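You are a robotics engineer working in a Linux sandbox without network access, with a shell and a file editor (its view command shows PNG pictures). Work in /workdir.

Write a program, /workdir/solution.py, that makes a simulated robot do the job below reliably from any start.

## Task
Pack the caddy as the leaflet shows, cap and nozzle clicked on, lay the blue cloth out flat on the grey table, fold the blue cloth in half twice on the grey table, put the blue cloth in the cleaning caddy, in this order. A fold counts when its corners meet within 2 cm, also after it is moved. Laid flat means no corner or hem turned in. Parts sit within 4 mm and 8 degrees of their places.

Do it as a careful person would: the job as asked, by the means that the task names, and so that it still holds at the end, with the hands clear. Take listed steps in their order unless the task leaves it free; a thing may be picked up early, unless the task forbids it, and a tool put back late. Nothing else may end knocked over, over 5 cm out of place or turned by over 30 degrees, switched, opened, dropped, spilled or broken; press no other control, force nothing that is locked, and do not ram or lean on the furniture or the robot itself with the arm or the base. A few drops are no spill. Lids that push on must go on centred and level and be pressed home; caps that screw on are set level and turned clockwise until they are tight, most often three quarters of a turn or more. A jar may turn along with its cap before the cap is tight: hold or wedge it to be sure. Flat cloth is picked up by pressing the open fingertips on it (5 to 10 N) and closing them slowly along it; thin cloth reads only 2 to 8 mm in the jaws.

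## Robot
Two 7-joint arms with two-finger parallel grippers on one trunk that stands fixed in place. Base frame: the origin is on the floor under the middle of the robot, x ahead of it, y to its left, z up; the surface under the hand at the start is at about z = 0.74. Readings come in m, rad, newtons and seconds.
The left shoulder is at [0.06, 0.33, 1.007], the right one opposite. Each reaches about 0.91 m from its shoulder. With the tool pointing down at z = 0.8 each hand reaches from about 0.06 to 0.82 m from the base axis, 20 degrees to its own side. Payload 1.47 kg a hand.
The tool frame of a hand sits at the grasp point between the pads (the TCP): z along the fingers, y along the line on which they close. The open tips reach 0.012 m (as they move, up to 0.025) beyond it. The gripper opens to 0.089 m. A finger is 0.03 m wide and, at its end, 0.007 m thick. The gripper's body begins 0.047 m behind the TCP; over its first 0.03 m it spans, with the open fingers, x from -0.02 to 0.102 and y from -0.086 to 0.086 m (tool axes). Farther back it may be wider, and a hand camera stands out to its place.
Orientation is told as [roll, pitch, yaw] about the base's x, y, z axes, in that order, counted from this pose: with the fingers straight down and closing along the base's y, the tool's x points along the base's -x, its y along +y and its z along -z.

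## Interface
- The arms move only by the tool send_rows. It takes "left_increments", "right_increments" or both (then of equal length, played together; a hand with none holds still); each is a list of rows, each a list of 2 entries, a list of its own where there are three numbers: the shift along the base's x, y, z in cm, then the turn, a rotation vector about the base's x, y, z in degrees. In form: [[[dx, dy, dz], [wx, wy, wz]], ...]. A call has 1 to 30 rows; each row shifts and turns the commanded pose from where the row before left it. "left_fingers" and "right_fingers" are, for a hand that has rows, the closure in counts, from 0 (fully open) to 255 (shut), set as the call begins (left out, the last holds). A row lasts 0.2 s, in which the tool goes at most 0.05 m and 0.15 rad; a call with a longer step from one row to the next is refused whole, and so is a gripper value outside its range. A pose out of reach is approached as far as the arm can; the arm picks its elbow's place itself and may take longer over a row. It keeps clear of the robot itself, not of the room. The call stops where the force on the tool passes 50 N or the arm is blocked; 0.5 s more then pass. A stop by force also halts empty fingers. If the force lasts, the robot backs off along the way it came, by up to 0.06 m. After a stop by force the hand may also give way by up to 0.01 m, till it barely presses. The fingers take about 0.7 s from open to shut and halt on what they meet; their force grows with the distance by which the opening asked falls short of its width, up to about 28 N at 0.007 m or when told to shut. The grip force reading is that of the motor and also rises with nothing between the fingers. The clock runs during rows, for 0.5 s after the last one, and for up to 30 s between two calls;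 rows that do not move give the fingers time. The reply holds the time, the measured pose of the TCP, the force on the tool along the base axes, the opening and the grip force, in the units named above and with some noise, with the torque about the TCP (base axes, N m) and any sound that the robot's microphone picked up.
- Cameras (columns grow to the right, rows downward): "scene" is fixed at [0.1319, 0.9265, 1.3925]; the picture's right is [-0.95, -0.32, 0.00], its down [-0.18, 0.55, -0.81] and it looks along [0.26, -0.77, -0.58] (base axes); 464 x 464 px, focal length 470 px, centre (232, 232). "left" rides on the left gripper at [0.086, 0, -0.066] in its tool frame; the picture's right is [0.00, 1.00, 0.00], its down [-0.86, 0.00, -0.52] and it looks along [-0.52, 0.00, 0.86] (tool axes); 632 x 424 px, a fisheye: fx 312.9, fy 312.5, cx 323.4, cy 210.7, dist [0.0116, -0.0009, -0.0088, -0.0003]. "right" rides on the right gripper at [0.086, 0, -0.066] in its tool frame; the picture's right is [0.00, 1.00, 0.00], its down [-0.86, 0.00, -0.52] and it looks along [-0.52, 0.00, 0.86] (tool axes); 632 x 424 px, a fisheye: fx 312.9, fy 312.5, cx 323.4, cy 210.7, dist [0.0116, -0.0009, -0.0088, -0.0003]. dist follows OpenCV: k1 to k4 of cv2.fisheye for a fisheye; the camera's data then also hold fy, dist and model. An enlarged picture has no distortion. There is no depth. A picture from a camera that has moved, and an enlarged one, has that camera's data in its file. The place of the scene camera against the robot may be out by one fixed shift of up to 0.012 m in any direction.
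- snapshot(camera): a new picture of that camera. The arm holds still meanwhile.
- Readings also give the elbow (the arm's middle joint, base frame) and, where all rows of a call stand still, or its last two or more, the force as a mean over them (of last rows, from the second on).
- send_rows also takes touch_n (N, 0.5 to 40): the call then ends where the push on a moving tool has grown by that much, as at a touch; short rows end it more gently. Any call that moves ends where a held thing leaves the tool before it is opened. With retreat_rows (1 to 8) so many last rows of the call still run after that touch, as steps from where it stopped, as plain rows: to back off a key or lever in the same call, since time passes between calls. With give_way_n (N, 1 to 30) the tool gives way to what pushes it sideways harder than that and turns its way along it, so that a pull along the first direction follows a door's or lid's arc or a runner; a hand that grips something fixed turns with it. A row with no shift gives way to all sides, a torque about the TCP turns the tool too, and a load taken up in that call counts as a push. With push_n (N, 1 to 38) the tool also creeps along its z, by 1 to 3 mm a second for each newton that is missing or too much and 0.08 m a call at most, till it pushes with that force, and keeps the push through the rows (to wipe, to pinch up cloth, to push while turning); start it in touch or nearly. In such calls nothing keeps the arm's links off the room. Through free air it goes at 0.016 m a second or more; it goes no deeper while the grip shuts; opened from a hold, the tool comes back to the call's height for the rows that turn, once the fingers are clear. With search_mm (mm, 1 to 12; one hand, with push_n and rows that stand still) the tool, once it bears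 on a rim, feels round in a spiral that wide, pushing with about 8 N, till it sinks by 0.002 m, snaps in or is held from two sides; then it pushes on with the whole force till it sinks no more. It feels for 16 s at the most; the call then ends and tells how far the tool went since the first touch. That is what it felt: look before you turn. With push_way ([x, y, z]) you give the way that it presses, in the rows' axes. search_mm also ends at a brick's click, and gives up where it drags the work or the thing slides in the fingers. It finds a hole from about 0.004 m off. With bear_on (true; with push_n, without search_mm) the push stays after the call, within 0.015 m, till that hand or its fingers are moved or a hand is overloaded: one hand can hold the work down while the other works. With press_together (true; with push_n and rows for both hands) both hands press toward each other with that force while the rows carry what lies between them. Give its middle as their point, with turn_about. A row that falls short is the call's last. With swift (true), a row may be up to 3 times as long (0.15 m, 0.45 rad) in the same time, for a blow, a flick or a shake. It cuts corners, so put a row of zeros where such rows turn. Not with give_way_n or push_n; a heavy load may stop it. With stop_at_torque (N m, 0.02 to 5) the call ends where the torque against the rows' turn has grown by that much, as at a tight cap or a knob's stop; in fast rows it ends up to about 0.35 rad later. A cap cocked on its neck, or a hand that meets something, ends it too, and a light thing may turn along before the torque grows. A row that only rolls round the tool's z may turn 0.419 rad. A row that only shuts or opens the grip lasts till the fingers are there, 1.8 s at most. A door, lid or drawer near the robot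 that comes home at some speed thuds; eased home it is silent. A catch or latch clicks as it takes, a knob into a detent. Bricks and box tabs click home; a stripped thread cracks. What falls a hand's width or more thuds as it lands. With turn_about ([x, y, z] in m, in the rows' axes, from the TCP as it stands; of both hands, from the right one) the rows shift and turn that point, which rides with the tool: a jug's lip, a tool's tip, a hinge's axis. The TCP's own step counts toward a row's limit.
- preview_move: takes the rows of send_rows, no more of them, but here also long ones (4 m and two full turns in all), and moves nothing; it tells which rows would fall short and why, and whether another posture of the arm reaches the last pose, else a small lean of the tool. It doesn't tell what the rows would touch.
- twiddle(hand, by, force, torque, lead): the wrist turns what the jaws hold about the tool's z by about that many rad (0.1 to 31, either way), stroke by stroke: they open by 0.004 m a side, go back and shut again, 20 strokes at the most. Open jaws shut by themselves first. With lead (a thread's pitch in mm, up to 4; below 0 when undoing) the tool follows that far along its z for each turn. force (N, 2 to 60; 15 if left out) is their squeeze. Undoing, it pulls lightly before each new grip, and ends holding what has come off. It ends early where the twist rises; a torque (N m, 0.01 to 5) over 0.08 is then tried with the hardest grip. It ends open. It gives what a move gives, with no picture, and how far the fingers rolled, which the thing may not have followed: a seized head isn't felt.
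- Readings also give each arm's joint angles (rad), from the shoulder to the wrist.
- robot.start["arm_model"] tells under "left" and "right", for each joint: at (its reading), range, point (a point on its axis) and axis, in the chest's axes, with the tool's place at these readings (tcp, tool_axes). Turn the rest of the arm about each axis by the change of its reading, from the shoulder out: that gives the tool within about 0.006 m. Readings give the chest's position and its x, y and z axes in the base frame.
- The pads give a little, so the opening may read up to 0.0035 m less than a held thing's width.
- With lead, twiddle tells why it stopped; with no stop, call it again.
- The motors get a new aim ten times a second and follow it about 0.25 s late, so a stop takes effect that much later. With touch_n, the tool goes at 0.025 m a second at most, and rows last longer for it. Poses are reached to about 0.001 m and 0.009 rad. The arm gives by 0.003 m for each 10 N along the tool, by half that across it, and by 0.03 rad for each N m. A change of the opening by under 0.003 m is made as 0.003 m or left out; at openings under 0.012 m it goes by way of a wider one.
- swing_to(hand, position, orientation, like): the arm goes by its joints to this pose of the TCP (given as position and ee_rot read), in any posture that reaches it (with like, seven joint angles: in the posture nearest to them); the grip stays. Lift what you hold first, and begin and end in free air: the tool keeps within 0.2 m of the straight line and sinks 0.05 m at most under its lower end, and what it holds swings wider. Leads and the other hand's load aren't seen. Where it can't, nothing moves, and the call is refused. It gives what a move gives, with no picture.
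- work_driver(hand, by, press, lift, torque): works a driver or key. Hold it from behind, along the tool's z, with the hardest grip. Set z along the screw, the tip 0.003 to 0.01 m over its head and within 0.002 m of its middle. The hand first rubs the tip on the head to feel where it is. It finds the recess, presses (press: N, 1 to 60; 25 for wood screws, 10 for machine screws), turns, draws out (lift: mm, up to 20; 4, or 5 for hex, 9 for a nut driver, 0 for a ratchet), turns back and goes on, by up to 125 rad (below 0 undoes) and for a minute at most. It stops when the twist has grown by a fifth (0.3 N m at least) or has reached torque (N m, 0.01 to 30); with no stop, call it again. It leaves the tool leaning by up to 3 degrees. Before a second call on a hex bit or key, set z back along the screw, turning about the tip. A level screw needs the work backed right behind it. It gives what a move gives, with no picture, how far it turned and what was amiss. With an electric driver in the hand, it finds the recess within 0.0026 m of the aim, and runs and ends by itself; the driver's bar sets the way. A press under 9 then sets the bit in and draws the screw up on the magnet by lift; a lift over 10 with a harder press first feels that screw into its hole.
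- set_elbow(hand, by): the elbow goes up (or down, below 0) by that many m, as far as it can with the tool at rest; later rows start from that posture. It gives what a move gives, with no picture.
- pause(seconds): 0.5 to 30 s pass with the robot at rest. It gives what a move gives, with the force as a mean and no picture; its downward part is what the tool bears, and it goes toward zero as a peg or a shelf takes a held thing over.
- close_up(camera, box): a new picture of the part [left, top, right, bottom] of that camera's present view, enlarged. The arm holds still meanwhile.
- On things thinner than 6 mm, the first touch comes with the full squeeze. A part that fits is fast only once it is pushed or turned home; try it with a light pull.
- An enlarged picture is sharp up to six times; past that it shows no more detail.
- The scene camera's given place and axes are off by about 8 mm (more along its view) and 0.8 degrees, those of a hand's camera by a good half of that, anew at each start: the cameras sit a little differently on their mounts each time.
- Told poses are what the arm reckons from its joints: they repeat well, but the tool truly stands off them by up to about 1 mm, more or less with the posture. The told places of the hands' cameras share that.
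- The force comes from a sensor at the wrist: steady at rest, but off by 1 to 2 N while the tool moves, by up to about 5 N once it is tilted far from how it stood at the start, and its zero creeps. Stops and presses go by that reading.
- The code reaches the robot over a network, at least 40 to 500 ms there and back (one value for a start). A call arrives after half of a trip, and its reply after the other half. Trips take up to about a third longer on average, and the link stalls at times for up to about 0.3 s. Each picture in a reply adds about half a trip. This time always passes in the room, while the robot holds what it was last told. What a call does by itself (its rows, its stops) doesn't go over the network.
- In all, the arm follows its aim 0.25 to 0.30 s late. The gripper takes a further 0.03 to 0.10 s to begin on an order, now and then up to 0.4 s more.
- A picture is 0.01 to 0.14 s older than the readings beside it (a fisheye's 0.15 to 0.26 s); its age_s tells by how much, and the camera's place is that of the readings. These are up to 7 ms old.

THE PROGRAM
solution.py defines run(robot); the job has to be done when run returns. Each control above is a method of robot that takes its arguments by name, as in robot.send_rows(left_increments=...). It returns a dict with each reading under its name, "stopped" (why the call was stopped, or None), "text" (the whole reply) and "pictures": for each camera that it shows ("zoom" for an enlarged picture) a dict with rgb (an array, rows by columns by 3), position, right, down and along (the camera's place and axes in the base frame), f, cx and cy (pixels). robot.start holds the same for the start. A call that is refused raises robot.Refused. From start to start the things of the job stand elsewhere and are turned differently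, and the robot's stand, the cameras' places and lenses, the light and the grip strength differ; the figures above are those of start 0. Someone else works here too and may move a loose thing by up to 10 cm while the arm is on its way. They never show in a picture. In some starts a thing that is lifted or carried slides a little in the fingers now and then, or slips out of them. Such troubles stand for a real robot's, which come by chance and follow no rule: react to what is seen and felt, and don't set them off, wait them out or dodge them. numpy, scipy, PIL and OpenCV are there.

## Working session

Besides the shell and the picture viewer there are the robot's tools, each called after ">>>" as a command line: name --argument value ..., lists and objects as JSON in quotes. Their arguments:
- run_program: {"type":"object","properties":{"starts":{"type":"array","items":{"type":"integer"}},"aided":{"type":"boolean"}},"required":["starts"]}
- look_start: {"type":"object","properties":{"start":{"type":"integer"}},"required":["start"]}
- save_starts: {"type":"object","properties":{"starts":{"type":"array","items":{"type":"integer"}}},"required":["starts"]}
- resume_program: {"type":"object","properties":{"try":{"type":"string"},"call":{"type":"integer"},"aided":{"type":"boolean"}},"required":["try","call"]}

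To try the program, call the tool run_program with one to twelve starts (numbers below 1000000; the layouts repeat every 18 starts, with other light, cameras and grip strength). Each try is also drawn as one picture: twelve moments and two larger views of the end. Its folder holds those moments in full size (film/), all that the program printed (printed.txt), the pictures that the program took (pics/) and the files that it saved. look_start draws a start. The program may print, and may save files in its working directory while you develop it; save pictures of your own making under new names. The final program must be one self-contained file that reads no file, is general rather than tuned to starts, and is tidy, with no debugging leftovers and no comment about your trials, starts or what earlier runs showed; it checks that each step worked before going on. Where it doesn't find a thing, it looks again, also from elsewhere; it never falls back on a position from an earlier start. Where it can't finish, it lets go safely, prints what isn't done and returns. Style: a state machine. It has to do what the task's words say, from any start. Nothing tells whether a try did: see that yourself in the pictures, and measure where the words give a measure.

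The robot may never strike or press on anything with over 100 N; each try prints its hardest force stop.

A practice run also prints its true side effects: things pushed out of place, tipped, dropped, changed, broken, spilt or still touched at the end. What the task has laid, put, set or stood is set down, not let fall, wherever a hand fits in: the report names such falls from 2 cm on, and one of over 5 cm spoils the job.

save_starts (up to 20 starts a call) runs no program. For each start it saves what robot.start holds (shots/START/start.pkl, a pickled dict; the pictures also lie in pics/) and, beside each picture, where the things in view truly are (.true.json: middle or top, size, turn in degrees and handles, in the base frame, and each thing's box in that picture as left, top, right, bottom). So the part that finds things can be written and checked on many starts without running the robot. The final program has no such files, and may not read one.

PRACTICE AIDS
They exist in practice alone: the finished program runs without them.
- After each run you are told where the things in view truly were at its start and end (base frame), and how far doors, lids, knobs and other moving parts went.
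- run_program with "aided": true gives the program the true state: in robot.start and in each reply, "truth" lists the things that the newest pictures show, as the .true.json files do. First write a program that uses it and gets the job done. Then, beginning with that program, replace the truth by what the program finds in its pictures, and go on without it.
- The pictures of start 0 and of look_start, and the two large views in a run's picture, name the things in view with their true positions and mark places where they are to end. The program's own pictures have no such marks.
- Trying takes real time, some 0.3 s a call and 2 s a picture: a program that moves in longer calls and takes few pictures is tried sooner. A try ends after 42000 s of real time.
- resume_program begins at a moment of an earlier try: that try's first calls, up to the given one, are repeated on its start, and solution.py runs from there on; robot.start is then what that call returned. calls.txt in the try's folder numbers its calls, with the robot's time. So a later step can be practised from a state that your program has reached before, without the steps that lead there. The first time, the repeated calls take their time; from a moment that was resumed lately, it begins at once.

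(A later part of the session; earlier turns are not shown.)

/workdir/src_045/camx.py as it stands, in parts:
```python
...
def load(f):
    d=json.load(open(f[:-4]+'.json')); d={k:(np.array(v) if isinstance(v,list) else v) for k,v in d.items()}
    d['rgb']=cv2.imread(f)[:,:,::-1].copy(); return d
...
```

```bash
cd /workdir && sed -n 290,503p src/g_pack.py; cat src/i_run.py src/dev.py src/dev2.py exp/full.py exp/c1.py lg.sh lc.sh
```

```text
                         {hand: pick.opening})
        self.body.move(hand, pick.p, pick.R, step=0.005, touch_n=4)
        if self.body.is_at(hand, pick.p, pick.R, 0.0025):
            self.body.still([hand], 1, {hand: 0})
            if self.holds_part():
                p, R = self.body.pose(hand)
                self.held = Placed(self.part, (placed.centre - p) @ R * [1, 0, 1], unit(placed.axis @ R * [1, 0, 1]))
                return self.carry_part
        self.failed.append((hand, pick.p, pick.R))
        self.let_go(hand, pick.opening)
        return self.reach_for_part

    def let_go(self, hand, opening):
        p, R = self.body.pose(hand)
        self.body.still([hand], 1, {hand: opening})
        self.body.follow(self.body.through({hand: [(p - 0.03 * R[:, 2], R), (stand_off(p, R, 0.01), R)]}, 0.015))

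    def in_hand(self):
        p, R = self.body.pose(self.trip.hand)
        return Placed(self.part, p + R @ self.held.centre, R @ self.held.axis)

    def pose_for(self, target, R):
        """The tool pose, turned as little as may be from R, that has the held part at the target."""
        axis = R @ self.held.axis
        R = turn(unit(np.cross(axis, target.axis)) * angle(axis, target.axis)) @ R
        return target.centre - R @ self.held.centre, R

    def carry_to(self, p, R):
        return self.travel({self.trip.hand: (p, R)}, self.held.rings(8).reshape(-1, 3), but=(self.part,))

    def carry_part(self):
        """Takes the part before its seat or over its stopover; a low hand first has a look at the seat from above."""
        trip, hand = self.trip, self.trip.hand
        self.attempt(f"carry the {self.part.name}", 14)
        if trip.final and is_low(trip.place.R):
            R = np.array([tool_axes(azimuth_of(np.cross(UP, trip.place.R[:, 1])), lean) for lean in (0.35, 0.1, -0.15, -0.35)])
            mouth, arm = trip.target.at(ENTRY[self.part]), self.body.arms[hand]
            p = mouth - R @ [0.05, 0, 0.12]
            steepest = np.minimum(arm.slack(arm.postures(p, R)), 0.08).argmax()
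            arrived = self.carry_to(p[steepest], R[steepest])
            if arrived and self.holds_part() and not self.see_seat(self.cameras.look(hand, mouth, 0.075)):
                return self.find_seat
        target = seat_of(self.part, self.room) if trip.final else trip.target
        p, R = self.pose_for(target, trip.place.R)
        goal = stand_off(p, R, ENTRY[self.part] + 0.02) if trip.final else p + 0.03 * UP
        arrived = self.holds_part() and self.carry_to(goal, R)
        if not self.holds_part():
            return self.part_dropped
        if not arrived:
            self.failed.append((hand, trip.place.p, trip.place.R))
            return self.replan_carry
        return self.aim_part if trip.final else self.set_part_down

    def replan_carry(self):
        """Finds another end for the trip; a part that won't go in is put down, to be taken afresh."""
        to_seat = self.attempts[f"seat the {self.part.name}"] % 3 != 2 and self.base_is_packed()
        trip = Planner(self.body, self.room, self.part, self.failed).onward(self.trip, to_seat)
        if trip is None:
            raise GiveUp(f"found nowhere to put the {self.part.name}")
        self.trip = trip
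        return self.carry_part

    def base_is_packed(self):
        return self.part not in BASES or BASES[self.part][0] in self.room.packed

    def part_dropped(self):
        self.room.parts[self.part] = Placed(self.part, at_height(self.in_hand().centre, TABLE + self.part.radius), heading(0))
        self.false_leads, self.held = [], None
        return self.find_part

    def feel_down(self, hand, p, R):
        """Lowers the hand towards a pose till it meets something, and tells how far above the pose that was."""
        self.body.move(hand, p - 0.002 * UP, R, step=0.003, touch_n=3)
        return self.body.at(hand)[2] - p[2]

    def press(self, hand, force, rows, **options):
        """Bears down with that force, and notes the click of a part that goes home."""
        reply = self.body.still([hand], rows, push_n=force, push_way=[0, 0, -1], **options)
        self.clicked |= any(sound in reply["text"] for sound in ("snap", "click"))

    def set_part_down(self):
        hand, target = self.trip.hand, self.trip.target
        self.attempts[f"move the {self.part.name} on"] += 1
        p, R = self.pose_for(target, self.trip.place.R)
        self.body.move(hand, p + 0.012 * UP, R, step=0.01)
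        if self.feel_down(hand, p, R) < -0.0015:
            self.press(hand, 2, 2)
        self.release()
        return self.reach_for_part if self.base_is_packed() else self.next_part

    def release(self):
        self.room.parts[self.part], self.held = self.in_hand(), None
        self.let_go(self.trip.hand, self.trip.place.opening)

    def see_held(self, view):
        """Finds how the part sits in the fingers by now: it can only have slid and turned along the pads."""
        (p, R), expected = view.tool, self.in_hand()
        turns = np.array([R[:, 1] / 0.002, np.cross(expected.axis, R[:, 1]) / 0.015])
        seen = fit_outline(expected, view, R.T / [[0.0015], [0.0002], [0.0015]], turns)
        if seen.score > 0.45:
            self.held = Placed(self.part, (seen.centre - p) @ R, seen.axis @ R)
        return seen

    def see_seat(self, view):
        """Finds the caddy, or the bottle that takes the part, where it was expected."""
        in_place = self.confirm_slab(CADDY, view, self.in_hand().cover(view))
        if self.part not in BASES:
            return in_place
        base = fit_outline(self.room.parts[BASES[self.part][0]], view, UP[None] / 0.0005, np.eye(3)[:2] / 0.01,
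                           floor=CADDY_TOP + 0.003, hidden=self.in_hand().cover(view))
        if base.score > 0.5:
            self.room.parts[base.part] = base
        return base.score > 0.5 or in_place and shows_shoulder(base, view)

    def aim_part(self):
        """Looks at the part in the hand and at its seat, which may have been moved meanwhile."""
        hand, seat = self.trip.hand, seat_of(self.part, self.room)
        view = self.cameras.look(hand, np.concatenate([seat.rings(), self.in_hand().rings()]), 0.035)
        self.see_held(view)
        return self.seat_part if is_low(view.tool[1]) or self.see_seat(view) else self.find_seat

    def find_seat(self):
        """Looks for the caddy from high up; a bottle that has left it is no longer counted as packed."""
        hand = self.trip.hand
        self.attempt(f"see where the {self.part.name} goes", 6)
        self.carry_to(*overhead(*self.room.slabs[CADDY].centre[:2], 1.2))
        view = self.cameras.look(hand)
        if self.see_slab(CADDY, view) and self.part in BASES and not shows_shoulder(self.room.parts[BASES[self.part][0]], view):
            self.room.packed.discard(BASES[self.part][0])
        return self.replan_carry if self.holds_part() else self.part_dropped

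    def seat_part(self):
        """Feels the part into its place, searching round where it lands on the rim, and presses a push fit home."""
        hand, seat, entry = self.trip.hand, seat_of(self.part, self.room), ENTRY[self.part]
        tries, pushed_on = self.attempt(f"seat the {self.part.name}", 7), self.part in BASES
        p, R = self.pose_for(seat, self.trip.place.R)
        above = p + (entry + 0.004) * UP
        self.body.follow(self.body.through({hand: [(above + 0.008 * UP, R), (above, None), (above, None)]}, 0.02))
        if not self.holds_part():
            return self.part_dropped

        def on_rim():
            return not self.clicked and self.body.at(hand)[2] - p[2] > 0.7 * entry

        self.clicked = False
        met = self.feel_down(hand, p, R) > -0.0012 or not pushed_on
        if met and self.part is NOZZLE:
            self.push_home(hand)
        if met and on_rim():
            self.press(hand, 36 if pushed_on else 8, 3, search_mm=5)
        if met and pushed_on:
            self.push_home(hand)
        elif met and self.body.at(hand)[2] - p[2] > 0.0015:
            self.press(hand, 5, 2)
        if not met or on_rim():
            self.body.move(hand, above + 0.015 * UP, R, step=0.01)
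            self.failed += [(hand, self.trip.place.p, self.trip.place.R)] * (tries > 1)
            return self.find_seat
        self.release()
        return self.check_seat

    def push_home(self, hand):
        """Pushes hard unless the part has clicked already, and takes the load off again."""
        if not self.clicked:
            self.press(hand, 37, 6)
        if self.body.force(hand)[2] > 5:
            self.press(hand, 2, 2)

    def check_seat(self):
        """Looks whether the part is in its place; for a push fit it is the click that counts."""
        hand, seat = self.trip.hand, seat_of(self.part, self.room)
        self.body.still([hand], 1, {hand: FULL_GAP})
        seen = self.see_seated(self.cameras.look(hand, seat.rings(), 0.04))
        if seen is None and self.part not in BASES:
            return self.reach_for_part
        self.room.parts[self.part] = seen or seat_of(self.part, self.room)
        return self.note_packed

    def note_packed(self):
        if self.part in BASES and not self.clicked:
            return self.press_home
        self.room.packed.add(self.part)
        self.clicked = False
        return self.next_part

    def press_home(self):
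        """Sets a part that hasn't clicked yet upright between the pads, from two sides, and presses on its top."""
        hand, seat, arm = "right", seat_of(self.part, self.room), self.body.arms["right"]
        self.attempt(f"click the {self.part.name} on", 4)
        R = np.array([tool_axes(azimuth) for azimuth in np.arange(12) * np.pi / 6])
        width = 2 * self.part.radius
        p = seat.at(0.006) + tip_length(width) * UP
        slack = arm.slack(arm.postures(np.array([p] * 12), R))
        best = np.argmax(np.min([np.roll(slack, by) for by in range(4)], axis=0))
        self.park("left")
        self.body.move(hand, self.body.at(hand) + 0.02 * UP)
        if not self.travel({hand: (p + 0.06 * UP, R[best])}, gaps={hand: width + 0.03}):
            return self.reach_for_part
        for turned in (R[best], R[best - 3]):
            self.body.move(hand, p + 0.06 * UP, turned)
            self.body.move(hand, p, turned, step=0.005, touch_n=4)
            self.body.still([hand], 1, {hand: 0})
            is_there = abs(self.body.gap(hand) - width) < 0.004
            self.let_go(hand, width + 0.03)
            if not is_there:
                return self.reach_for_part
        p = seat.at(self.part.length) + tip_length(0) * UP + 0.0035 * turned[:, 1] * (self.part is NOZZLE)
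        self.body.move(hand, p + 0.025 * UP, gap=0, step=0.002)
        if self.feel_down(hand, p - 0.003 * UP, turned) > 0:
            self.push_home(hand)
            self.clicked |= abs(self.body.at(hand)[2] - p[2]) < 0.0015
        self.body.move(hand, p + 0.04 * UP, turned, step=0.02)
        self.trip = replace(self.trip, hand=hand)
        return self.check_seat


def run(robot):
    job = Folder(robot)
    state = job.look_round
    try:
        while state is not None:
            state = state()
    except (GiveUp, robot.Refused) as reason:
        job.let_everything_go()
        print(f"Stopped: {reason}. Not done: {'; '.join(STEPS[job.steps_done:])}.")

# ---- dev helpers
import time, pickle, traceback
np.set_printoptions(precision=4,suppress=True,linewidth=220)
_LOG=open('log.txt','w'); _T0=time.time(); _N=[0]; _CALLS=[]; _LAST=[None]
def say(*a):
    print(*a,file=_LOG); _LOG.flush()
_call=Body.call
def _logged(self,name,**k):
    r=_call(self,name,**k); _N[0]+=1; _LAST[0]=r
    _CALLS.append((_N[0],name,k,{a:b for a,b in r.items() if a not in('pictures',)},None))
    if r.get('stopped'): say('   #%d %s STOP %s'%(_N[0],name,r['stopped'][:110]))
    extra=[l for l in r['text'].split('\n') if not l.startswith(('left_','right_','chest','time_s','left joints','right joints','taken')) and 'of its own' not in l and 'stops so far' not in l and l[:40]!=(r.get('stopped') or '')[:40] and l.strip()]
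    if extra: say('   #%d %s TEXT %s'%(_N[0],name,' | '.join(extra)[:300]))
    return r
Body.call=_logged
def show(b,tag,hands=HANDS):
    r=b.reading
    say('#%d t=%.1f real=%.0f %s'%(_N[0],r['time_s'],time.time()-_T0,tag),*['| %s %s F%s gap %.4f gf %.0f'%(h[0],r[h+'_position'],r[h+'_force'],r[h+'_finger_gap'],r[h+'_grip_force']) for h in hands])
def truth(name,r=None):
    for t in (r or _LAST[0]).get('truth',[]):
        if t['name']==name and 'centre' in t: return t
def zoom(b,cam,point,half):
    v=View(b.robot.start['pictures'][cam]); u=v.pixels(point)
    if cam!='scene':
        p0,R0=np.array(b.robot.start[cam+'_position']),Rotation.from_euler('xyz',b.robot.start[cam+'_ee_rot']).as_matrix()@TOOL_DOWN
        p,R=b.pose(cam); u=v.pixels(p0+R0@R.T@(np.asarray(point)-p))
    H,W=v.rgb.shape[:2]; u=np.clip(u,half,[W-half,H-half])
    return b.call('close_up',camera=cam,box=[int(u[0]-half),int(u[1]-half),int(u[0]+half),int(u[1]+half)])
def dump(): pickle.dump(_CALLS,open('calls.pkl','wb'))
import os
START=int(os.getcwd().split('start')[-1].split('_')[0])
def layout(robot):
    c=truth('blue cloth',robot.start)['centre']
    C=[[0.446,-0.007],[0.441,0.025],[0.444,-0.023],[0.359,-0.024],[0.41,0.029],[0.45,0.09],[0.413,-0.066],[0.484,-0.026],[0.444,-0.012],[0.418,0.067],[0.441,0.042],[0.369,-0.01],[0.493,-0.031],[0.392,-0.056],[0.391,0.142],[0.462,0.008],[0.454,-0.088],[0.444,-0.077]]
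    return int(np.argmin(np.linalg.norm(np.array(C)-c[:2],axis=1)))
def run(robot):
    try: experiment(robot)
    except Exception: say(traceback.format_exc()); print(traceback.format_exc()[-300:])
    dump()

# ---- dev wrappers
TN={SPRAY:'screen spray',BLOWER:'air blower',CAP:'spray cap',NOZZLE:'blower nozzle',BRUSH:'keyboard brush'}
def mm(v): return np.round(1000*np.asarray(v),1)
def err(p):
    t=truth(TN[p.part]) if p is not None else None
    if p is None: return 'None'
    return '%s s%.2f %s t%.1f'%(p.part.name,p.score,p.centre,np.degrees(p.tilt))+(' ERR%s T%d'%(mm(p.centre-t['centre']),t['tilt']) if t else '')
_VIEWS=[]
def wrap(cls,name,after):
    f=getattr(cls,name)
    def g(self,*a,**k):
        r=f(self,*a,**k); after(self,r,*a,**k); return r
    g.__name__=name; setattr(cls,name,g)
def hold(h): return 'az%d ln%d c%.2f o%d'%(np.degrees(azimuth_of(np.cross(UP,h.R[:,1])))%360,np.degrees(np.arctan2(h.R[2,0],-h.R[2,2])),h.cost,1000*h.opening)
def trip(t): return 'NO PLAN' if t is None else '%s g%d/%d %.2f: %s > %s'%(t.hand,np.degrees(t.grip.slant),1000*t.grip.height,t.cost,hold(t.pick),hold(t.place))+(' FINAL' if t.final else ' @%.2f,%.2f'%tuple(t.target.centre[:2]))
wrap(Packer,'plan',lambda s,r:say('      plan',trip(r)))
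wrap(Packer,'see_part',lambda s,r,*a:say('      see',err(r)))
_sh=Packer.see_held
def _see_held(s,v):
    n=s.in_hand(); r=_sh(s,v); say('      held nominal',err(n),'| fit',err(r),'d_tool',mm((r.centre-n.centre)@v.tool[1]),'dang %.1f'%np.degrees(angle(r.axis,n.axis))); return r
Packer.see_held=_see_held
wrap(Packer,'press',lambda s,r,h,f,*a,**k:say('      press',f,k,'z %.4f'%s.body.at(h)[2],'F',s.body.force(h),'gap %.1f'%(1000*s.body.gap(h)),s.clicked,(truth(TN[s.part]) or {}).get('centre')))
wrap(Worker,'change_posture',lambda s,r,h,*a:say('      change_posture',h,s.body.at(h),s.body.joints(h)))
def _seat(s,r,v):
    t=truth('cleaning caddy'); l=s.room.slabs[CADDY]; line='      seat %s caddy s%.2f'%(r,l.score)
    if t and s.part in HOLES: line+=' hole ERR%s'%mm(l.place([*HOLES[s.part][:2],0])-Laid(CADDY,at_height(t['centre'],.769),np.radians(t['yaw'])).place([*HOLES[s.part][:2],0]))
    if s.part in BASES: line+=' base '+err(s.room.parts[BASES[s.part][0]])
    say(line)
wrap(Packer,'see_seat',_seat)
wrap(Packer,'feel_down',lambda s,r,h,*a:say('      down %.1f'%(1000*r),'F',s.body.force(h)))
wrap(Packer,'is_seated',lambda s,r,p:say('      seated',r,err(p),'off',mm(p.centre-seat_of(p.part,s.room).centre)) if np.linalg.norm(p.centre-seat_of(p.part,s.room).centre)<.05 else None)
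wrap(Worker,'see_slab',lambda s,r,slab,v:say('      slab',slab.colour,r,*([s.room.slabs[slab].centre,round(np.degrees(s.room.slabs[slab].yaw)),'%.2f'%s.room.slabs[slab].score] if r else [])))
wrap(Worker,'see_parts',lambda s,r,v:say('      parts',' | '.join(err(p) for k,p in s.room.parts.items() if k not in s.room.packed)))
wrap(Cameras,'calibrate',lambda s,r,h:say('      calib',h,mm(s.mounts[h][:3]),np.degrees(s.mounts[h][3:]).round(2),'met %.2f'%r[1],s.greys[h]))
def _travel(s,r,goals,*a,**k):
    for h,(p,R) in goals.items():
        if not r: say('      NOT ARRIVED',h,mm(s.body.at(h)-p),'q',s.body.joints(h),'want',s.body.arms[h].posture(p,R))
wrap(Worker,'travel',_travel)
def _look(s,v,h,*a,**k): _VIEWS.append((_N[0],h,v.tool,v.gap,s.mounts[h],s.greys[h],_LAST[0].get('truth')))
wrap(Cameras,'look',_look)
LIMIT=[480,70,4]
def drive(job,state):
    try:
        while state:
            h=job.trip.hand if getattr(job,'trip',None) else 'left'; b=job.body
            say('#%d t=%.1f real=%.0f %s %s | %s %s gap %.1f'%(_N[0],b.reading['time_s'],time.time()-_T0,state.__name__.upper(),getattr(job.part,'name',''),h[0],b.at(h),1000*b.gap(h)))
            if b.reading['time_s']>LIMIT[0] or sum(job.attempts.values())>LIMIT[1] or any(v>LIMIT[2] for k,v in job.attempts.items() if k.startswith('find')): raise GiveUp('dev limit %s'%dict(job.attempts))
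            state=state()
    except GiveUp as e: say('GIVEUP',e); print('GIVEUP',e)
    finally: pickle.dump(_VIEWS,open('views.pkl','wb'))
class Variant(Folder):
    def take_hem(self):
        if START%2 and self.hem.out[0]<0 and not self.hem.short_hand:
            for p in self.pinches.values(): p.inset=.03
            say('      inset 30')
        return Folder.take_hem(self)
CLOTHLIM[:]=[5,340]
def experiment(robot):
    j=Variant(robot); drive2(j,j.look_round)
def ti(v): return np.round(1000*np.asarray(v)).astype(int)
def CT():
    t=truth('blue cloth'); return (np.array(t['own_corners']),t) if t else (None,None)
def cloth_line():
    C,t=CT()
    if C is None: return ''
    d=lambda i,j:np.linalg.norm(C[i]-C[j]); sp=max(d(i,j) for i in range(4) for j in range(4))
    s='open %.2f top %d '%(t['lies_open'],1000*(t['top_z']-.74))
    if sp<.1: m=at_height(C.mean(0),C[:,2].min()); return s+'SPREAD xy %d 3d %d %s at %s'%(1000*max(np.linalg.norm((p-q)[:2]) for p in C for q in C),1000*sp,ti(C-m).tolist(),ti(m))
    for a,b,c,e in((0,3,1,2),(0,1,3,2)):
        if d(a,b)+d(c,e)<.15: return s+'MISS %d %d %s %s'%(1000*d(a,b),1000*d(c,e),ti(C[b]-C[a]),ti(C[e]-C[c]))
    return s+'C %s'%ti(C-[0,0,.74]).tolist()
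def cerr(c):
    C,t=CT()
    if c is None: return 'None'
    if C is None: return '?'
    e=np.linalg.norm((C-c.point)[:,:2],axis=1); return ('C%d%s'%(e.argmin(),ti(c.point-C[e.argmin()])[:2]) if e.min()<.025 else '--')+' s%.2f'%c.score
def _quad(s,q,*a): say('      quad',None if q is None else 'len %s dents %s tips %s %s'%(ti(q.lengths),ti(q.dents),ti(np.linalg.norm(q.tips-q.points,axis=1)),[cerr(Corner(p,0,0))[:-6] for p in q.points]),'#%d'%_N[0])
wrap(Folder,'look_at_folded',_quad)
wrap(Folder,'holds_cloth',lambda s,r,hs:say('      holds',[(h[0],round(1000*s.body.gap(h),1),round(float(s.body.at(h)[2]),4)) for h in hs]))
wrap(ClothPlanner,'strip_place',lambda s,r,*a:say('      strip',r.middle-.087*r.out,'turn %d'%np.degrees(azimuth_of(-r.out))))
wrap(ClothPlanner,'stowing',lambda s,r,*a:say('      stow way %d own %s cam %d ease %.2f'%(np.degrees(azimuth_of(r[1])),np.sign(s.room.slabs[CADDY].own(s.room.slabs[CADDY].centre+r[1]))[:2],np.degrees(azimuth_of(r[0][0][1][:,0])),s.ease([{'right':r[0]}],.04)[0])))
CLOTHLIM=[4,260]
def drive2(job,state,stop=None):
    try:
        while state and state.__name__!=stop:
            b=job.body; n=state.__name__
            if n=='after_packing': job.t0=b.reading['time_s']
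            if hasattr(job,'t0'):
                say('#%d t=%.0f real=%.0f %s'%(_N[0],b.reading['time_s'],time.time()-_T0,n.upper()),'gaps %.1f %.1f apart %d'%(1000*b.gap('left'),1000*b.gap('right'),1000*np.linalg.norm(b.at('left')-b.at('right'))),cloth_line())
                if b.reading['time_s']-job.t0>CLOTHLIM[1] or job.attempts['find two corners of the cloth']>CLOTHLIM[0]: raise GiveUp('dev limit')
            else:
                h=job.trip.hand if job.trip else 'left'
                say('#%d t=%.1f real=%.0f %s %s | %s %s gap %.1f'%(_N[0],b.reading['time_s'],time.time()-_T0,n.upper(),getattr(job.part,'name',''),h[0],b.at(h),1000*b.gap(h)))
                if b.reading['time_s']>LIMIT[0] or sum(job.attempts.values())>LIMIT[1] or any(v>LIMIT[2] for k,v in job.attempts.items() if k.startswith('find')):
                    say('GIVEUP dev limit',dict(job.attempts)); print('RIGID LIMIT',job.part.name)
                    if job.held is not None: raise GiveUp('holding')
                    state=job.after_packing; continue
            try: state=state()
            except GiveUp as e:
                if hasattr(job,'t0'): raise
                say('GIVEUP',e); print('GIVEUP',e); state=job.after_packing
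    except GiveUp as e: say('GIVEUP',e); print('GIVEUP',e)
    finally: pickle.dump(_VIEWS,open('views.pkl','wb'))
    print(len(job.room.packed),'packed',job.steps_done,'done t=%.0f'%job.body.reading['time_s'],cloth_line()[:60])
class ClothOnly(Folder):
    def next_part(self): return self.after_packing
wrap(Outline,'square_corner',lambda s,r,*a:say('      square',cerr(r),'blunt %d'%(1000*s.distance_to(r.point)) if r else '',cloth_line()[14:],'#%d'%_N[0]))
wrap(Worker,'confirm_slab',lambda s,r,sl,*a:hasattr(s,'t0') and say('      confirm',r,'%.2f'%s.room.slabs[sl].score,s.room.slabs[sl].centre,(truth('cleaning caddy') or {}).get('centre')))
def rep(j,tag): say('      REP',tag,'gap %.1f z %.3f'%(1000*j.body.gap('right'),j.body.at('right')[2]),cloth_line())
wrap(Folder,'see_pinch',lambda s,r,h,*a:say('      pinch',h,cerr(r),'#%d'%_N[0]))
def _ch(s,r,pl,o):
    al=sorted([*s.whole_hems(o),*s.part_hems(o)],key=lambda h:-h[0])
    say('      choose',r.__name__,[(h[0],cerr(p),'' if p.at_corner else 'P') for h,p in s.pinches.items()],*(['out %d'%np.degrees(azimuth_of(s.hem.out)),ti(s.hem.middle)[:2]] if s.hem else []),'#%d'%_N[0],'top',*['%.2f/%d %s %s;'%(m,w,cerr(p['left'])[:2],cerr(p['right'])[:2]) for m,w,p,_ in al[:3]])
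wrap(Folder,'choose_hem',_ch)
wrap(Folder,'see_overhang',lambda s,r,e:say('      overhang',None if r is None else ti(r)[:2],'expected',ti(e)[:2],'tip',ti(s.body.at('right')-under_edge(.194,0,.7205)[0]),'C',ti(CT()[0]).tolist() if CT()[0] is not None else '','#%d'%_N[0]))
#!/bin/bash
# lg.sh run from_regex [count]
grep -v "parts \|slab\|calib\|the force on the tool changed" runs/$1/log.txt | sed -n "/$2/,\$p" | head -${3:-40} | sed -E 's/ real=[0-9]+//; s/ +/ /g; s/(0\.[0-9]{3})[0-9]/\1/g' | cut -c1-${4:-190}
#!/bin/bash
# lc.sh run [from] [lines] [cols]
sed -n "/${2:-AFTER_PACKING}/,\$p" runs/$1/log.txt | grep -v "slab\|calib\|the force on the tool changed" | head -${3:-70} | sed -E 's/ real=[0-9]+//; s/, /,/g; s/ +/ /g; s/(0\.[0-9]{3})[0-9]/\1/g' | cut -c1-${4:-170}
```

```bash
cd /workdir && ./lg.sh 045_start40 "FIND_PART nozzle" 70 200
```

```text
#126 t=269.7 FIND_PART nozzle | r [ 0.509 -0.378 0.879] gap 88.4
#128 t=273.4 REACH_FOR_PART nozzle | r [ 0.509 -0.378 0.879] gap 88.4
 plan NO PLAN
 see nozzle s0.84 [0.409 0.353 0.745] t100.0 ERR[ 0.9 1.5 -0.1] T100
 plan NO PLAN
#131 t=283.6 MAKE_ROOM nozzle | l [0.396 0.355 0.889] gap 88.8
#134 t=290.8 FIND_PART nozzle | l [0.362 0.350 0.832] gap 0.0
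#136 t=293.1 REACH_FOR_PART nozzle | l [0.380 0.330 1.0585] gap 88.8
 plan NO PLAN
 see nozzle s0.93 [0.409 0.353 0.745] t100.0 ERR[ 0.7 1.5 -0.1] T100
 plan NO PLAN
#138 t=296.4 MAKE_ROOM nozzle | l [0.396 0.358 0.888] gap 88.8
#141 t=303.8 FIND_PART nozzle | l [0.361 0.350 0.831] gap 0.0
#143 t=306.1 REACH_FOR_PART nozzle | l [0.380 0.331 1.0591] gap 88.8
 plan NO PLAN
 see nozzle s0.95 [0.409 0.353 0.745] t100.0 ERR[ 0.7 1.4 -0.1] T100
 plan NO PLAN
#145 t=309.3 MAKE_ROOM nozzle | l [0.395 0.355 0.888] gap 88.8
 #147 send_rows STOP stopped in row 7 (left hand): the force on the tool passed its limit at 50 N (the readings are from after the 
#148 t=316.2 FIND_PART nozzle | l [0.361 0.351 0.831] gap 0.0
#150 t=318.5 REACH_FOR_PART nozzle | l [0.380 0.330 1.0595] gap 88.8
 plan NO PLAN
 see nozzle s0.96 [0.409 0.353 0.745] t100.0 ERR[ 0.9 1.4 -0.1] T100
 plan NO PLAN
#152 t=322.0 MAKE_ROOM nozzle | l [0.396 0.356 0.889] gap 88.8
GIVEUP could not get at the nozzle
#152 t=322 AFTER_PACKING gaps 88.8 88.4 apart 1015 open 0.26 top 73 C [[447, 132, 1], [374, 61, 1], [345, -113, 1], [520, 69, 2]]
#152 t=322 FIND_CORNERS gaps 88.8 88.4 apart 1015 open 0.26 top 73 C [[447, 132, 1], [374, 61, 1], [345, -113, 1], [520, 69, 2]]
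 choose take_hem [('r', 'C2[ 1 -1] s0.16', ''), ('l', '-- s0.57', 'P')] out 0 [460 115] #157 top 0.25/1 C3 --; 0.25/1 -- C2; 0.24/1 C3 --;
#157 t=328 TAKE_HEM gaps 88.8 88.4 apart 299 open 0.26 top 73 C [[447, 132, 1], [374, 61, 1], [345, -113, 1], [520, 69, 2]]
 holds [('r', 88.4, 1.0464)]
 pinch right C2[1 0] s-0.48 #159
 holds [('r', 2.3, 0.766)]
 holds [('r', 2.3, 0.791)]
 holds [('l', 88.8, 1.0455)]
 pinch left -- s-0.17 #165
 holds [('l', 2.3, 0.766)]
#168 t=350 HANG_CLOTH gaps 2.3 2.3 apart 176 open 0.28 top 62 C [[446, 128, 1], [374, 62, 1], [296, -100, 36], [544, 56, 2]]
#170 t=356 DRAW_OUT gaps 2.3 2.3 apart 216 open 0.10 top 377 C [[240, 283, 21], [209, 17, 38], [227, -21, 362], [264, 210, 312]]
#172 t=362 CHECK_FLAT gaps 50.0 50.8 apart 212 open 0.86 top 33 C [[282, 261, 1], [288, -53, 1], [633, -62, 1], [602, 176, 1]]
 quad len [353 338 352 284] dents [11 5 3 5] tips [ 5 10 6 6] ['--', '--', 'C1[2 2]', 'C2[9 1]'] #175
#175 t=366 FIND_CORNERS gaps 88.8 88.8 apart 412 open 0.86 top 33 C [[282, 261, 1], [288, -53, 1], [633, -62, 1], [602, 176, 1]]
 choose take_hem [('l', 'C1[4 8] s0.50', ''), ('r', 'C2[2 2] s0.46', '')] out 174 [480 110] #180 top 0.74/-1 C1 C2; 0.46/1 -- C1; 0.46/1 -- C1;
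#180 t=370 TAKE_HEM gaps 88.8 88.8 apart 299 open 0.86 top 33 C [[282, 261, 1], [288, -53, 1], [633, -62, 1], [602, 176, 1]]
 holds [('l', 88.8, 1.0465)]
 holds [('r', 88.8, 1.0469)]
 pinch left C1[1 1] s0.31 #182
 pinch right C2[0 1] s0.15 #183
 holds [('l', 2.7, 0.766)]
 holds [('r', 2.3, 0.766)]
#186 t=386 HANG_CLOTH gaps 2.7 2.3 apart 305 open 0.85 top 28 C [[285, 279, 1], [292, -40, 1], [635, -45, 1], [604, 172, 1]]
#188 t=393 DRAW_OUT gaps 2.3 2.7 apart 311 open 0.07 top 370 C [[741, 270, 33], [738, 262, 354], [702, -86, 353], [699, -78, 35]]
#190 t=399 CHECK_FLAT gaps 50.4 50.8 apart 308 open 0.99 top 10 C [[675, 275, 1], [320, 298, 1], [289, -51, 1], [637, -75, 2]]
 quad len [356 348 349 353] dents [2 1 2 2] tips [2 4 1 4] ['C0[7 3]', 'C1[7 7]', 'C2[ 5 10]', 'C3[5 2]'] #193
#193 t=404 FIRST_FOLD gaps 88.4 88.8 apart 409 open 0.99 top 10 C [[675, 275, 1], [320, 298, 1], [289, -51, 1], [637, -75, 2]]
 strip [0.454 0.059 0.74 ] turn 78
 holds [('l', 88.4, 1.1396)]
 holds [('r', 88.8, 1.0586)]
 pinch left C1[0 0] s-0.70 #195
 pinch right C2[-1 1] s-0.29 #196
 holds [('l', 2.3, 0.765)]
 holds [('r', 2.3, 0.766)]
#200 t=421 LAY_HALF gaps 2.3 2.7 apart 298 open 0.08 top 376 C [[229, -49, 36], [249, -54, 361], [583, -126, 356], [574, -120, 33]]
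 holds [('l', 2.3, 0.845), ('r', 2.7, 0.845)]
 square C0[3 4] s0.68 blunt 1 98 C [[254, 21, 3], [289, 125, 84], [623, 57, 80], [598, -47, 1]] #203
 square C3[0 1] s0.72 blunt 0 98 C [[254, 21, 3], [289, 125, 84], [623, 57, 81], [598, -47, 1]] #204
#204 t=426 CLOSE_FIRST_FOLD gaps 2.3 2.7 apart 297 open 0.55 top 98 C [[254, 21, 3], [289, 125, 84], [623, 57, 81], [598, -47, 1]]
#206 t=430 CHECK_FIRST_FOLD gaps 50.0 50.8 apart 298 open 0.51 top 18 MISS 10 17 [5 9 2] [-10 -14 0]
 quad len [177 352 175 360] dents [3 4 8 6] tips [ 8 5 10 9] ['--', 'C1[0 2]', 'C3[ 3 -5]', '--'] #209
#209 t=436 SECOND_FOLD gaps 88.8 88.8 apart 369 open 0.51 top 18 MISS 10 17 [5 9 2] [-10 -14 0]
```

```bash
cd /workdir && ./lg.sh 045_start51 "FIND_PART nozzle" 130 170
```

```text
#110 t=260.6 FIND_PART nozzle | l [ 0.517 -0.248 0.864 ] gap 88.8
#112 t=266.1 REACH_FOR_PART nozzle | l [0.379 0.330 1.0583] gap 88.8
 plan NO PLAN
 see nozzle s0.89 [0.417 0.224 0.763] t100.0 ERR[-0.8 -0.7 -0.1] T101
 plan right g-45/13 1.92: az49 ln54 c1.29 o34 > az240 ln-45 c0.16 o34 FINAL
#114 t=269.7 REACH_FOR_PART nozzle | r [ 0.250 -0.639 1.0199] gap 88.8
 plan right g-45/13 1.92: az49 ln54 c1.29 o34 > az240 ln-45 c0.16 o34 FINAL
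 see nozzle s0.93 [0.417 0.223 0.763] t100.0 ERR[-0.7 -1.2 -0.1] T101
 plan right g-45/13 1.75: az49 ln55 c1.29 o34 > az240 ln-45 c0.16 o34 FINAL
#117 t=281.2 GRASP_PART nozzle | r [0.380 0.182 0.822] gap 88.8
#120 t=287.2 CARRY_PART nozzle | r [0.415 0.222 0.787] gap 14.9
 seat True caddy s0.92 base blower s1.00 [ 0.565 -0.496 0.791] t0.1 ERR[ 1.6 -0.1 -0.7] T0
#123 t=297.0 AIM_PART nozzle | r [ 0.531 -0.556 0.926] gap 14.4
 held nominal nozzle s1.00 [ 0.543 -0.535 0.928] t0.1 ERR[-0. 0.1 2.3] T3 | fit nozzle s0.14 [ 0.543 -0.535 0.928] t0.1 ERR[-0. 0.1 2.3] T3 d_tool [-0. 0. -0.] dang 0.0
#124 t=297.0 SEAT_PART nozzle | r [ 0.531 -0.556 0.926] gap 14.4
 down 13.5 F [0.2 0.3 1. ]
 press 37 {} z 0.851 F [-2.6 1.4 21.9] gap 14.0 False [0.568, -0.498, 0.863]
 press 2 {} z 0.852 F [ 1.3 -0.5 6.2] gap 14.0 False [0.567, -0.497, 0.863]
 press 37 {} z 0.848 F [-6.3 2.3 34. ] gap 14.0 False [0.569, -0.498, 0.86]
 press 2 {} z 0.850 F [ 1.6 -0.7 10.3] gap 14.0 False [0.568, -0.497, 0.862]
#132 t=309.4 CHECK_SEAT nozzle | r [ 0.530 -0.556 0.899] gap 34.0
#134 t=310.7 NOTE_PACKED nozzle | r [ 0.530 -0.556 0.899] gap 88.4
#134 t=310.7 PRESS_HOME nozzle | r [ 0.530 -0.556 0.899] gap 88.4
#146 t=334.8 REACH_FOR_PART nozzle | r [ 0.562 -0.496 0.974] gap 44.0
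 plan right g100/32 2.19: az60 ln99 c0.68 o33 > az60 ln99 c0.57 o33 FINAL
 see nozzle s0.00 [ 0.539 -0.544 0.745] t100.0 ERR[ -19.2 -46.8 -113.1] T34
 plan NO PLAN
#150 t=343.1 REACH_FOR_PART nozzle | l [0.250 0.640 1.02 ] gap 88.8
 plan NO PLAN
 see None
#153 t=348.7 FIND_PART nozzle | l [0.250 0.640 1.02 ] gap 88.8
#155 t=353.6 REACH_FOR_PART nozzle | l [0.250 0.640 1.02 ] gap 88.8
 plan NO PLAN
 see None
#158 t=360.9 FIND_PART nozzle | l [0.250 0.640 1.02 ] gap 88.8
#160 t=364.9 REACH_FOR_PART nozzle | l [0.250 0.640 1.02 ] gap 88.8
 plan left g100/12 1.70: az29 ln0 c0.12 o34 > az300 ln0 c0.00 o34 @0.30,0.00
 see None
#164 t=378.6 FIND_PART nozzle | l [0.218 0.629 0.832] gap 88.8
#166 t=382.5 REACH_FOR_PART nozzle | l [0.300 0.470 1.0593] gap 88.8
 plan NO PLAN
 see None
#169 t=387.5 FIND_PART nozzle | l [0.426 0.129 0.888] gap 88.8
#171 t=393.0 REACH_FOR_PART nozzle | l [0.300 0.000 1.0589] gap 88.8
GIVEUP dev limit {'reach the spray': 1, 'pick up the spray': 1, 'carry the spray': 1, 'seat the spray': 1, 'find the brush': 2, 'reach the brush': 2, 'pick up the brush':
#171 t=393 AFTER_PACKING gaps 88.8 88.8 apart 643 open 0.27 top 72 C [[506, 95, 1], [416, 42, 1], [382, -106, 1], [585, 13, 4]]
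#171 t=393 FIND_CORNERS gaps 88.8 88.8 apart 643 open 0.27 top 72 C [[506, 95, 1], [416, 42, 1], [382, -106, 1], [585, 13, 4]]
 choose take_hem [('l', 'C3[0 0] s0.53', ''), ('r', 'C2[1 0] s0.89', '')] out 0 [460 -15] #176 top 0.66/1 C3 C2; 0.43/1 -- C2; 0.40/1 -- C2;
#176 t=402 TAKE_HEM gaps 88.8 88.8 apart 300 open 0.27 top 72 C [[506, 95, 1], [416, 42, 1], [382, -106, 1], [585, 13, 4]]
 holds [('r', 88.8, 1.0464)]
 pinch right C2[ 3 -1] s-0.19 #178
 holds [('r', 2.4, 0.766)]
 holds [('l', 88.8, 1.0466)]
 holds [('r', 2.4, 0.792)]
 pinch left C3[0 2] s0.01 #184
 holds [('l', 2.7, 0.767)]
#187 t=429 HANG_CLOTH gaps 2.7 2.4 apart 221 open 0.29 top 64 C [[508, 94, 1], [419, 48, 1], [354, -77, 27], [579, 6, 3]]
#189 t=436 DRAW_OUT gaps 2.4 2.4 apart 307 open 0.09 top 371 C [[218, 168, 38], [217, -155, 36], [227, -185, 355], [225, 149, 351]]
#191 t=442 CHECK_FLAT gaps 50.4 50.4 apart 303 open 0.98 top 10 C [[282, 174, 1], [285, -170, 1], [632, -187, 1], [630, 157, 1]]
 quad len [352 343 349 355] dents [4 1 4 7] tips [10 2 5 6] ['C3[5 6]', 'C0[ 1 -4]', 'C1[-1 -2]', 'C2[ 1 -5]'] #194
#194 t=446 FIRST_FOLD gaps 88.8 88.4 apart 415 open 0.98 top 10 C [[282, 174, 1], [285, -170, 1], [632, -187, 1], [630, 157, 1]]
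 strip [0.469 0.029 0.74 ] turn 75
 holds [('l', 88.8, 1.1391)]
 holds [('r', 88.4, 1.0589)]
 pinch left C0[0 0] s0.41 #196
 pinch right C1[-1 1] s0.29 #197
 holds [('l', 2.4, 0.766)]
 holds [('r', 2.4, 0.766)]
#201 t=464 LAY_HALF gaps 2.4 2.4 apart 304 open 0.12 top 376 C [[268, -74, 359], [594, -163, 357], [607, -149, 36], [268, -103, 47]]
 holds [('l', 2.4, 0.844), ('r', 2.4, 0.845)]
 square C3[-6 -3] s0.41 blunt 0 98 C [[317, 105, 80], [645, 16, 83], [632, -98, 2], [301, -5, 10]] #204
 square C2[ 3 -4] s-0.17 blunt 4 98 C [[317, 105, 80], [645, 16, 83], [632, -98, 2], [301, -5, 10]] #205
#205 t=470 CLOSE_FIRST_FOLD gaps 2.4 2.4 apart 306 open 0.56 top 98 C [[317, 105, 80], [645, 16, 83], [632, -98, 2], [301, -5, 10]]
#207 t=475 CHECK_FIRST_FOLD gaps 50.0 50.4 apart 304 open 0.51 top 11 MISS 7 3 [6 4 0] [ 0 -3 -2]
 quad len [177 356 176 355] dents [1 1 4 2] tips [5 2 4 3] ['--', 'C0[-1 2]', 'C2[ 3 -1]', '--'] #210
#210 t=480 SECOND_FOLD gaps 88.8 88.4 apart 459 open 0.51 top 11 MISS 7 3 [6 4 0] [ 0 -3 -2]
 holds [('l', 8.4, 0.766), ('r', 7.2, 0.766)]
#217 t=498 CLOSE_SECOND_FOLD gaps 8.4 7.2 apart 125 open 0.46 top 22 MISS 7 7 [7 3 0] [-2 -5 -5]
 square C0[-3 2] s-0.59 blunt 4 91 MISS 7 8 [7 3 0] [-2 -5 -6] #219
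#222 t=506 CHECK_SECOND_FOLD gaps 29.6 29.6 apart 247 open 0.27 top 19 SPREAD xy 13 3d 18 [[-2, -7, 1], [-2, 6, 9], [-1, 6, 14], [4, -3, 0]] at [294 -10 741]
 quad len [177 189 181 179] dents [0 4 1 2] tips [2 5 4 3] ['--', '--', 'C0[-5 0]', '--'] #225
#225 t=511 PUSH_TO_EDGE gaps 88.8 88.4 apart 479 open 0.27 top 19 SPREAD xy 13 3d 18 [[-2, -7, 1], [-2, 6, 9], [-1, 6, 14], [4, -3, 0]] at [294 -10 741]
 overhang [212 -10] expected [205 -2] tip [-1 14 0] C [[212, -6, 742], [212, 8, 750], [213, 7, 755], [219, -2, 741]] #231
 overhang [180 -6] expected [181 -4] tip [1 6 0] C [[183, -2, 742], [181, 13, 750], [182, 12, 754], [188, 3, 740]] #233
#233 t=530 TAKE_FOLDED gaps 88.8 80.4 apart 165 open 0.26 top 24 SPREAD xy 15 3d 18 [[-1, -8, 2], [-3, 6, 10], [-2, 6, 14], [5, -3, 0]] at [184 6 740]
 holds [('r', 4.0, 0.837)]
#241 t=542 HOIST_FOLDED gaps 88.8 4.0 apart 168 open 0.23 top 102 SPREAD xy 14 3d 19 [[-2, -8, 11], [-2, 6, 13], [-2, 6, 14], [7, -5, 0]] at [228 24 829]
#243 t=549 STOW_FOLDED gaps 88.8 4.0 apart 333 open 0.10 top 417 SPREAD xy 14 3d 19 [[-1, -8, 14], [0, 6, 15], [1, 7, 16], [-1, -5, 0]] at [ 314 22 1141]
 stow way 141 own [-1. -1.] cam -128 ease 0.30
 holds [('r', 4.0, 1.15)]
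 confirm True 0.80 [ 0.422 -0.425 0.769 ] [0.421, -0.424, 0.755]
#249 t=570 CHECK_STOWED gaps 88.8 35.2 apart 700 open 0.27 top 22 SPREAD xy 14 3d 17 [[-7, 2, 2], [6, 3, 10], [6, 1, 11], [-6, -5, 0]] at [ 284 -331 746]
 change_posture right [ 0.328 -0.428 1.0194] [-0.464 -0.983 0.003 2.731 0.175 1.084 -0.518]
#253 t=577 FINISH gaps 88.8 88.8 apart 762 open 0.27 top 22 SPREAD xy 14 3d 17 [[-7, 2, 2], [6, 3, 10], [6, 1, 11], [-6, -5, 0]] at [ 284 -331 746]
```

```bash
cd /workdir && ls runs/045_start40 runs/045_start40/pics | head -80 | tr '\n' ' '; cat t/vs.py; cat t/tr.py; python - <<'E'
import pickle,numpy as np
C=pickle.load(open('runs/045_start40/calls.pkl','rb'))
for n,name,k,r,_ in C:
    if 131<=n<=148 and name=='send_rows':
        print(n,name,{a:b for a,b in k.items() if 'incre' not in a},[len(k[a]) for a in k if 'incre' in a],r['left_position'],r['left_ee_rot'],r['left_force'],r['stopped'])
for n,name,k,r,_ in C:
    if n==131:
        for t in r['truth']: print({a:b for a,b in t.items() if a in('name','centre','yaw','tilt','size')})
E
```

```text
runs/045_start40: calls.pkl calls.txt film film.png log.txt pics printed.txt solution.py views.pkl  runs/045_start40/pics: 000_left.json 000_left.png 000_right.json 000_right.png 000_scene.json 000_scene.png 003_left.json 003_left.png 004_zoom.json 004_zoom.png 005_zoom.json 005_zoom.png 006_right.json 006_right.png 007_zoom.json 007_zoom.png 008_zoom.json 008_zoom.png 010_left.json 010_left.png 011_right.json 011_right.png 015_zoom.json 015_zoom.png 031_zoom.json 031_zoom.png 037_zoom.json 037_zoom.png 046_zoom.json 046_zoom.png 049_left.json 049_left.png 053_zoom.json 053_zoom.png 062_zoom.json 062_zoom.png 072_zoom.json 072_zoom.png 075_left.json 075_left.png 078_zoom.json 078_zoom.png 085_left.json 085_left.png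 088_zoom.json 088_zoom.png 100_zoom.json 100_zoom.png 106_zoom.json 106_zoom.png 110_zoom.json 110_zoom.png 117_zoom.json 117_zoom.png 120_left.json 120_left.png 122_zoom.json 122_zoom.png 125_zoom.json 125_zoom.png 139_zoom.json 139_zoom.png 145_zoom.json 145_zoom.png 147_zoom.json 147_zoom.png 156_zoom.json 156_zoom.png exec(open('/workdir/t/ld.py').read())
# vs.py cols size run:n,n ...
cols,size=int(sys.argv[1]),int(sys.argv[2]); ims=[]
for a in sys.argv[3:]:
    run,ns=a.split(':'); V=views(run); keys=sorted(V)
    for n in ns.split(','):
        n=int(n); n=keys[n] if n<0 else n
        if n not in V: print('no',n,keys); continue
        v,T=V[n]; im=plain(v,size); k=size/max(v.size)
        for i,c in enumerate(T.get('blue cloth',{}).get('own_corners',[])):
            q=v.pixels(c)*k; cv2.circle(im,(int(q[0]),int(q[1])),2,(0,0,255),-1); cv2.putText(im,str(i),(int(q[0])+3,int(q[1])-3),0,.4,(0,255,255))
        ims.append(label(im,run[4:].replace('start','')+':%d'%n))
tile(ims,cols)
import pickle,sys,numpy as np
np.set_printoptions(precision=3,suppress=True,linewidth=220)
C=pickle.load(open(f'runs/{sys.argv[1]}/calls.pkl','rb')); a,b=int(sys.argv[2]),int(sys.argv[3]); h=sys.argv[4] if len(sys.argv)>4 else 'right'
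for n,name,k,r,_ in C:
    if a<=n<=b and h+'_position' in r:
        t=[t for t in r.get('truth',[]) if t['name']=='blue cloth']
        print(n,name,len(k.get(h+'_increments',[])),'t%.0f'%r['time_s'],np.array(r[h+'_position']),np.degrees(r[h+'_ee_rot']).round(),'gap %.1f'%(1000*r[h+'_finger_gap']),np.round(1000*np.array(t[0]['own_corners'])).astype(int).tolist() if t else '',(r.get('stopped') or '')[:70])
132 send_rows {'left_fingers': 255} [7] [0.3617, 0.3509, 0.8071] [0.002, 0.0, 3.075] [0.1, 0.1, 0.2] None
133 send_rows {'touch_n': 4} [8] [0.3609, 0.3502, 0.7741] [0.002, 0.0, 3.074] [0.0, 0.0, 0.2] stopped in row 8 (left hand): the force on the tool changed by as much as was asked; the commanded pose now lies on the row's line, as far along as the tool got
134 send_rows {} [3] [0.362, 0.3508, 0.8325] [-0.005, 0.005, 3.072] [-0.5, 0.3, -0.4] None
135 send_rows {'left_fingers': 0} [8] [0.3803, 0.3302, 1.0585] [0.002, 0.536, 3.14] [-0.1, 0.2, 0.3] None
137 send_rows {'left_fingers': 0} [6] [0.3964, 0.358, 0.8884] [-0.002, 0.15, 3.138] [-0.2, -0.4, 0.1] None
139 send_rows {'left_fingers': 255} [7] [0.3611, 0.3516, 0.8084] [0.003, 0.003, 3.074] [0.1, -0.3, 0.3] None
140 send_rows {'touch_n': 4} [8] [0.3623, 0.3519, 0.7745] [-0.004, -0.001, 3.065] [-0.6, 0.0, 1.8] stopped in row 8 (left hand): the force on the tool changed by as much as was asked; the commanded pose now lies on the row's line, as far along as the tool got
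141 send_rows {} [3] [0.3613, 0.3509, 0.8317] [0.004, 0.002, 3.073] [0.4, -0.1, 0.4] None
142 send_rows {'left_fingers': 0} [8] [0.3801, 0.331, 1.0591] [-0.003, 0.537, -3.14] [-0.1, 0.1, 0.1] None
144 send_rows {'left_fingers': 0} [6] [0.3954, 0.355, 0.8887] [0.002, 0.152, 3.142] [0.0, 0.2, 0.4] None
146 send_rows {'left_fingers': 255} [7] [0.3618, 0.352, 0.8067] [0.002, 0.002, 3.07] [0.1, 0.0, 0.5] None
147 send_rows {'touch_n': 4} [7] [0.3611, 0.3521, 0.7747] [0.002, 0.002, 3.072] [-0.1, 0.0, -0.3] stopped in row 7 (left hand): the force on the tool passed its limit at 50 N (the readings are from after the stop); the commanded pose is now the measured one
148 send_rows {} [3] [0.3619, 0.3513, 0.8317] [0.002, 0.002, 3.07] [-0.2, 0.0, 0.3] None
{'name': 'cleaning caddy', 'centre': [0.435, -0.29, 0.755], 'size': [0.246, 0.31, 0.03], 'yaw': 152.0, 'tilt': 0}
{'name': 'screen spray', 'centre': [0.454, -0.435, 0.798], 'size': [0.037, 0.037, 0.107], 'yaw': -167.0, 'tilt': 0}
{'name': 'keyboard brush', 'centre': [0.379, -0.395, 0.802], 'size': [0.024, 0.024, 0.114], 'yaw': -94.0, 'tilt': 0}
{'name': 'air blower', 'centre': [0.303, -0.354, 0.792], 'size': [0.051, 0.051, 0.095], 'yaw': -167.0, 'tilt': 0}
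{'name': 'spray cap', 'centre': [0.454, -0.435, 0.843], 'size': [0.028, 0.028, 0.03], 'yaw': -10.0, 'tilt': 0}
{'name': 'blower nozzle', 'centre': [0.409, 0.352, 0.746], 'size': [0.015, 0.015, 0.046], 'yaw': -78.0, 'tilt': 100}
{'name': 'blue cloth', 'centre': [0.41, 0.029, 0.763]}
{'name': 'grey table', 'size': [1.19, 0.79], 'yaw': 90.0}
{'name': 'cleaning caddy', 'size': [0.236, 0.228], 'yaw': 152.0}
{'name': 'parts board', 'centre': [0.396, 0.401, 0.753], 'size': [0.08, 0.32, 0.027], 'yaw': -94.0, 'tilt': 0}
{'name': 'blue plug', 'centre': [0.482, -0.779, 0.746], 'size': [0.018, 0.012, 0.047], 'yaw': 0.0, 'tilt': 90}
{'name': 'blue plug', 'centre': [0.534, -0.787, 0.746], 'size': [0.018, 0.012, 0.047], 'yaw': 0.0, 'tilt': 90}
{'name': 'green plug', 'centre': [0.58, -0.777, 0.746], 'size': [0.012, 0.012, 0.052], 'yaw': 0.0, 'tilt': 90}
```

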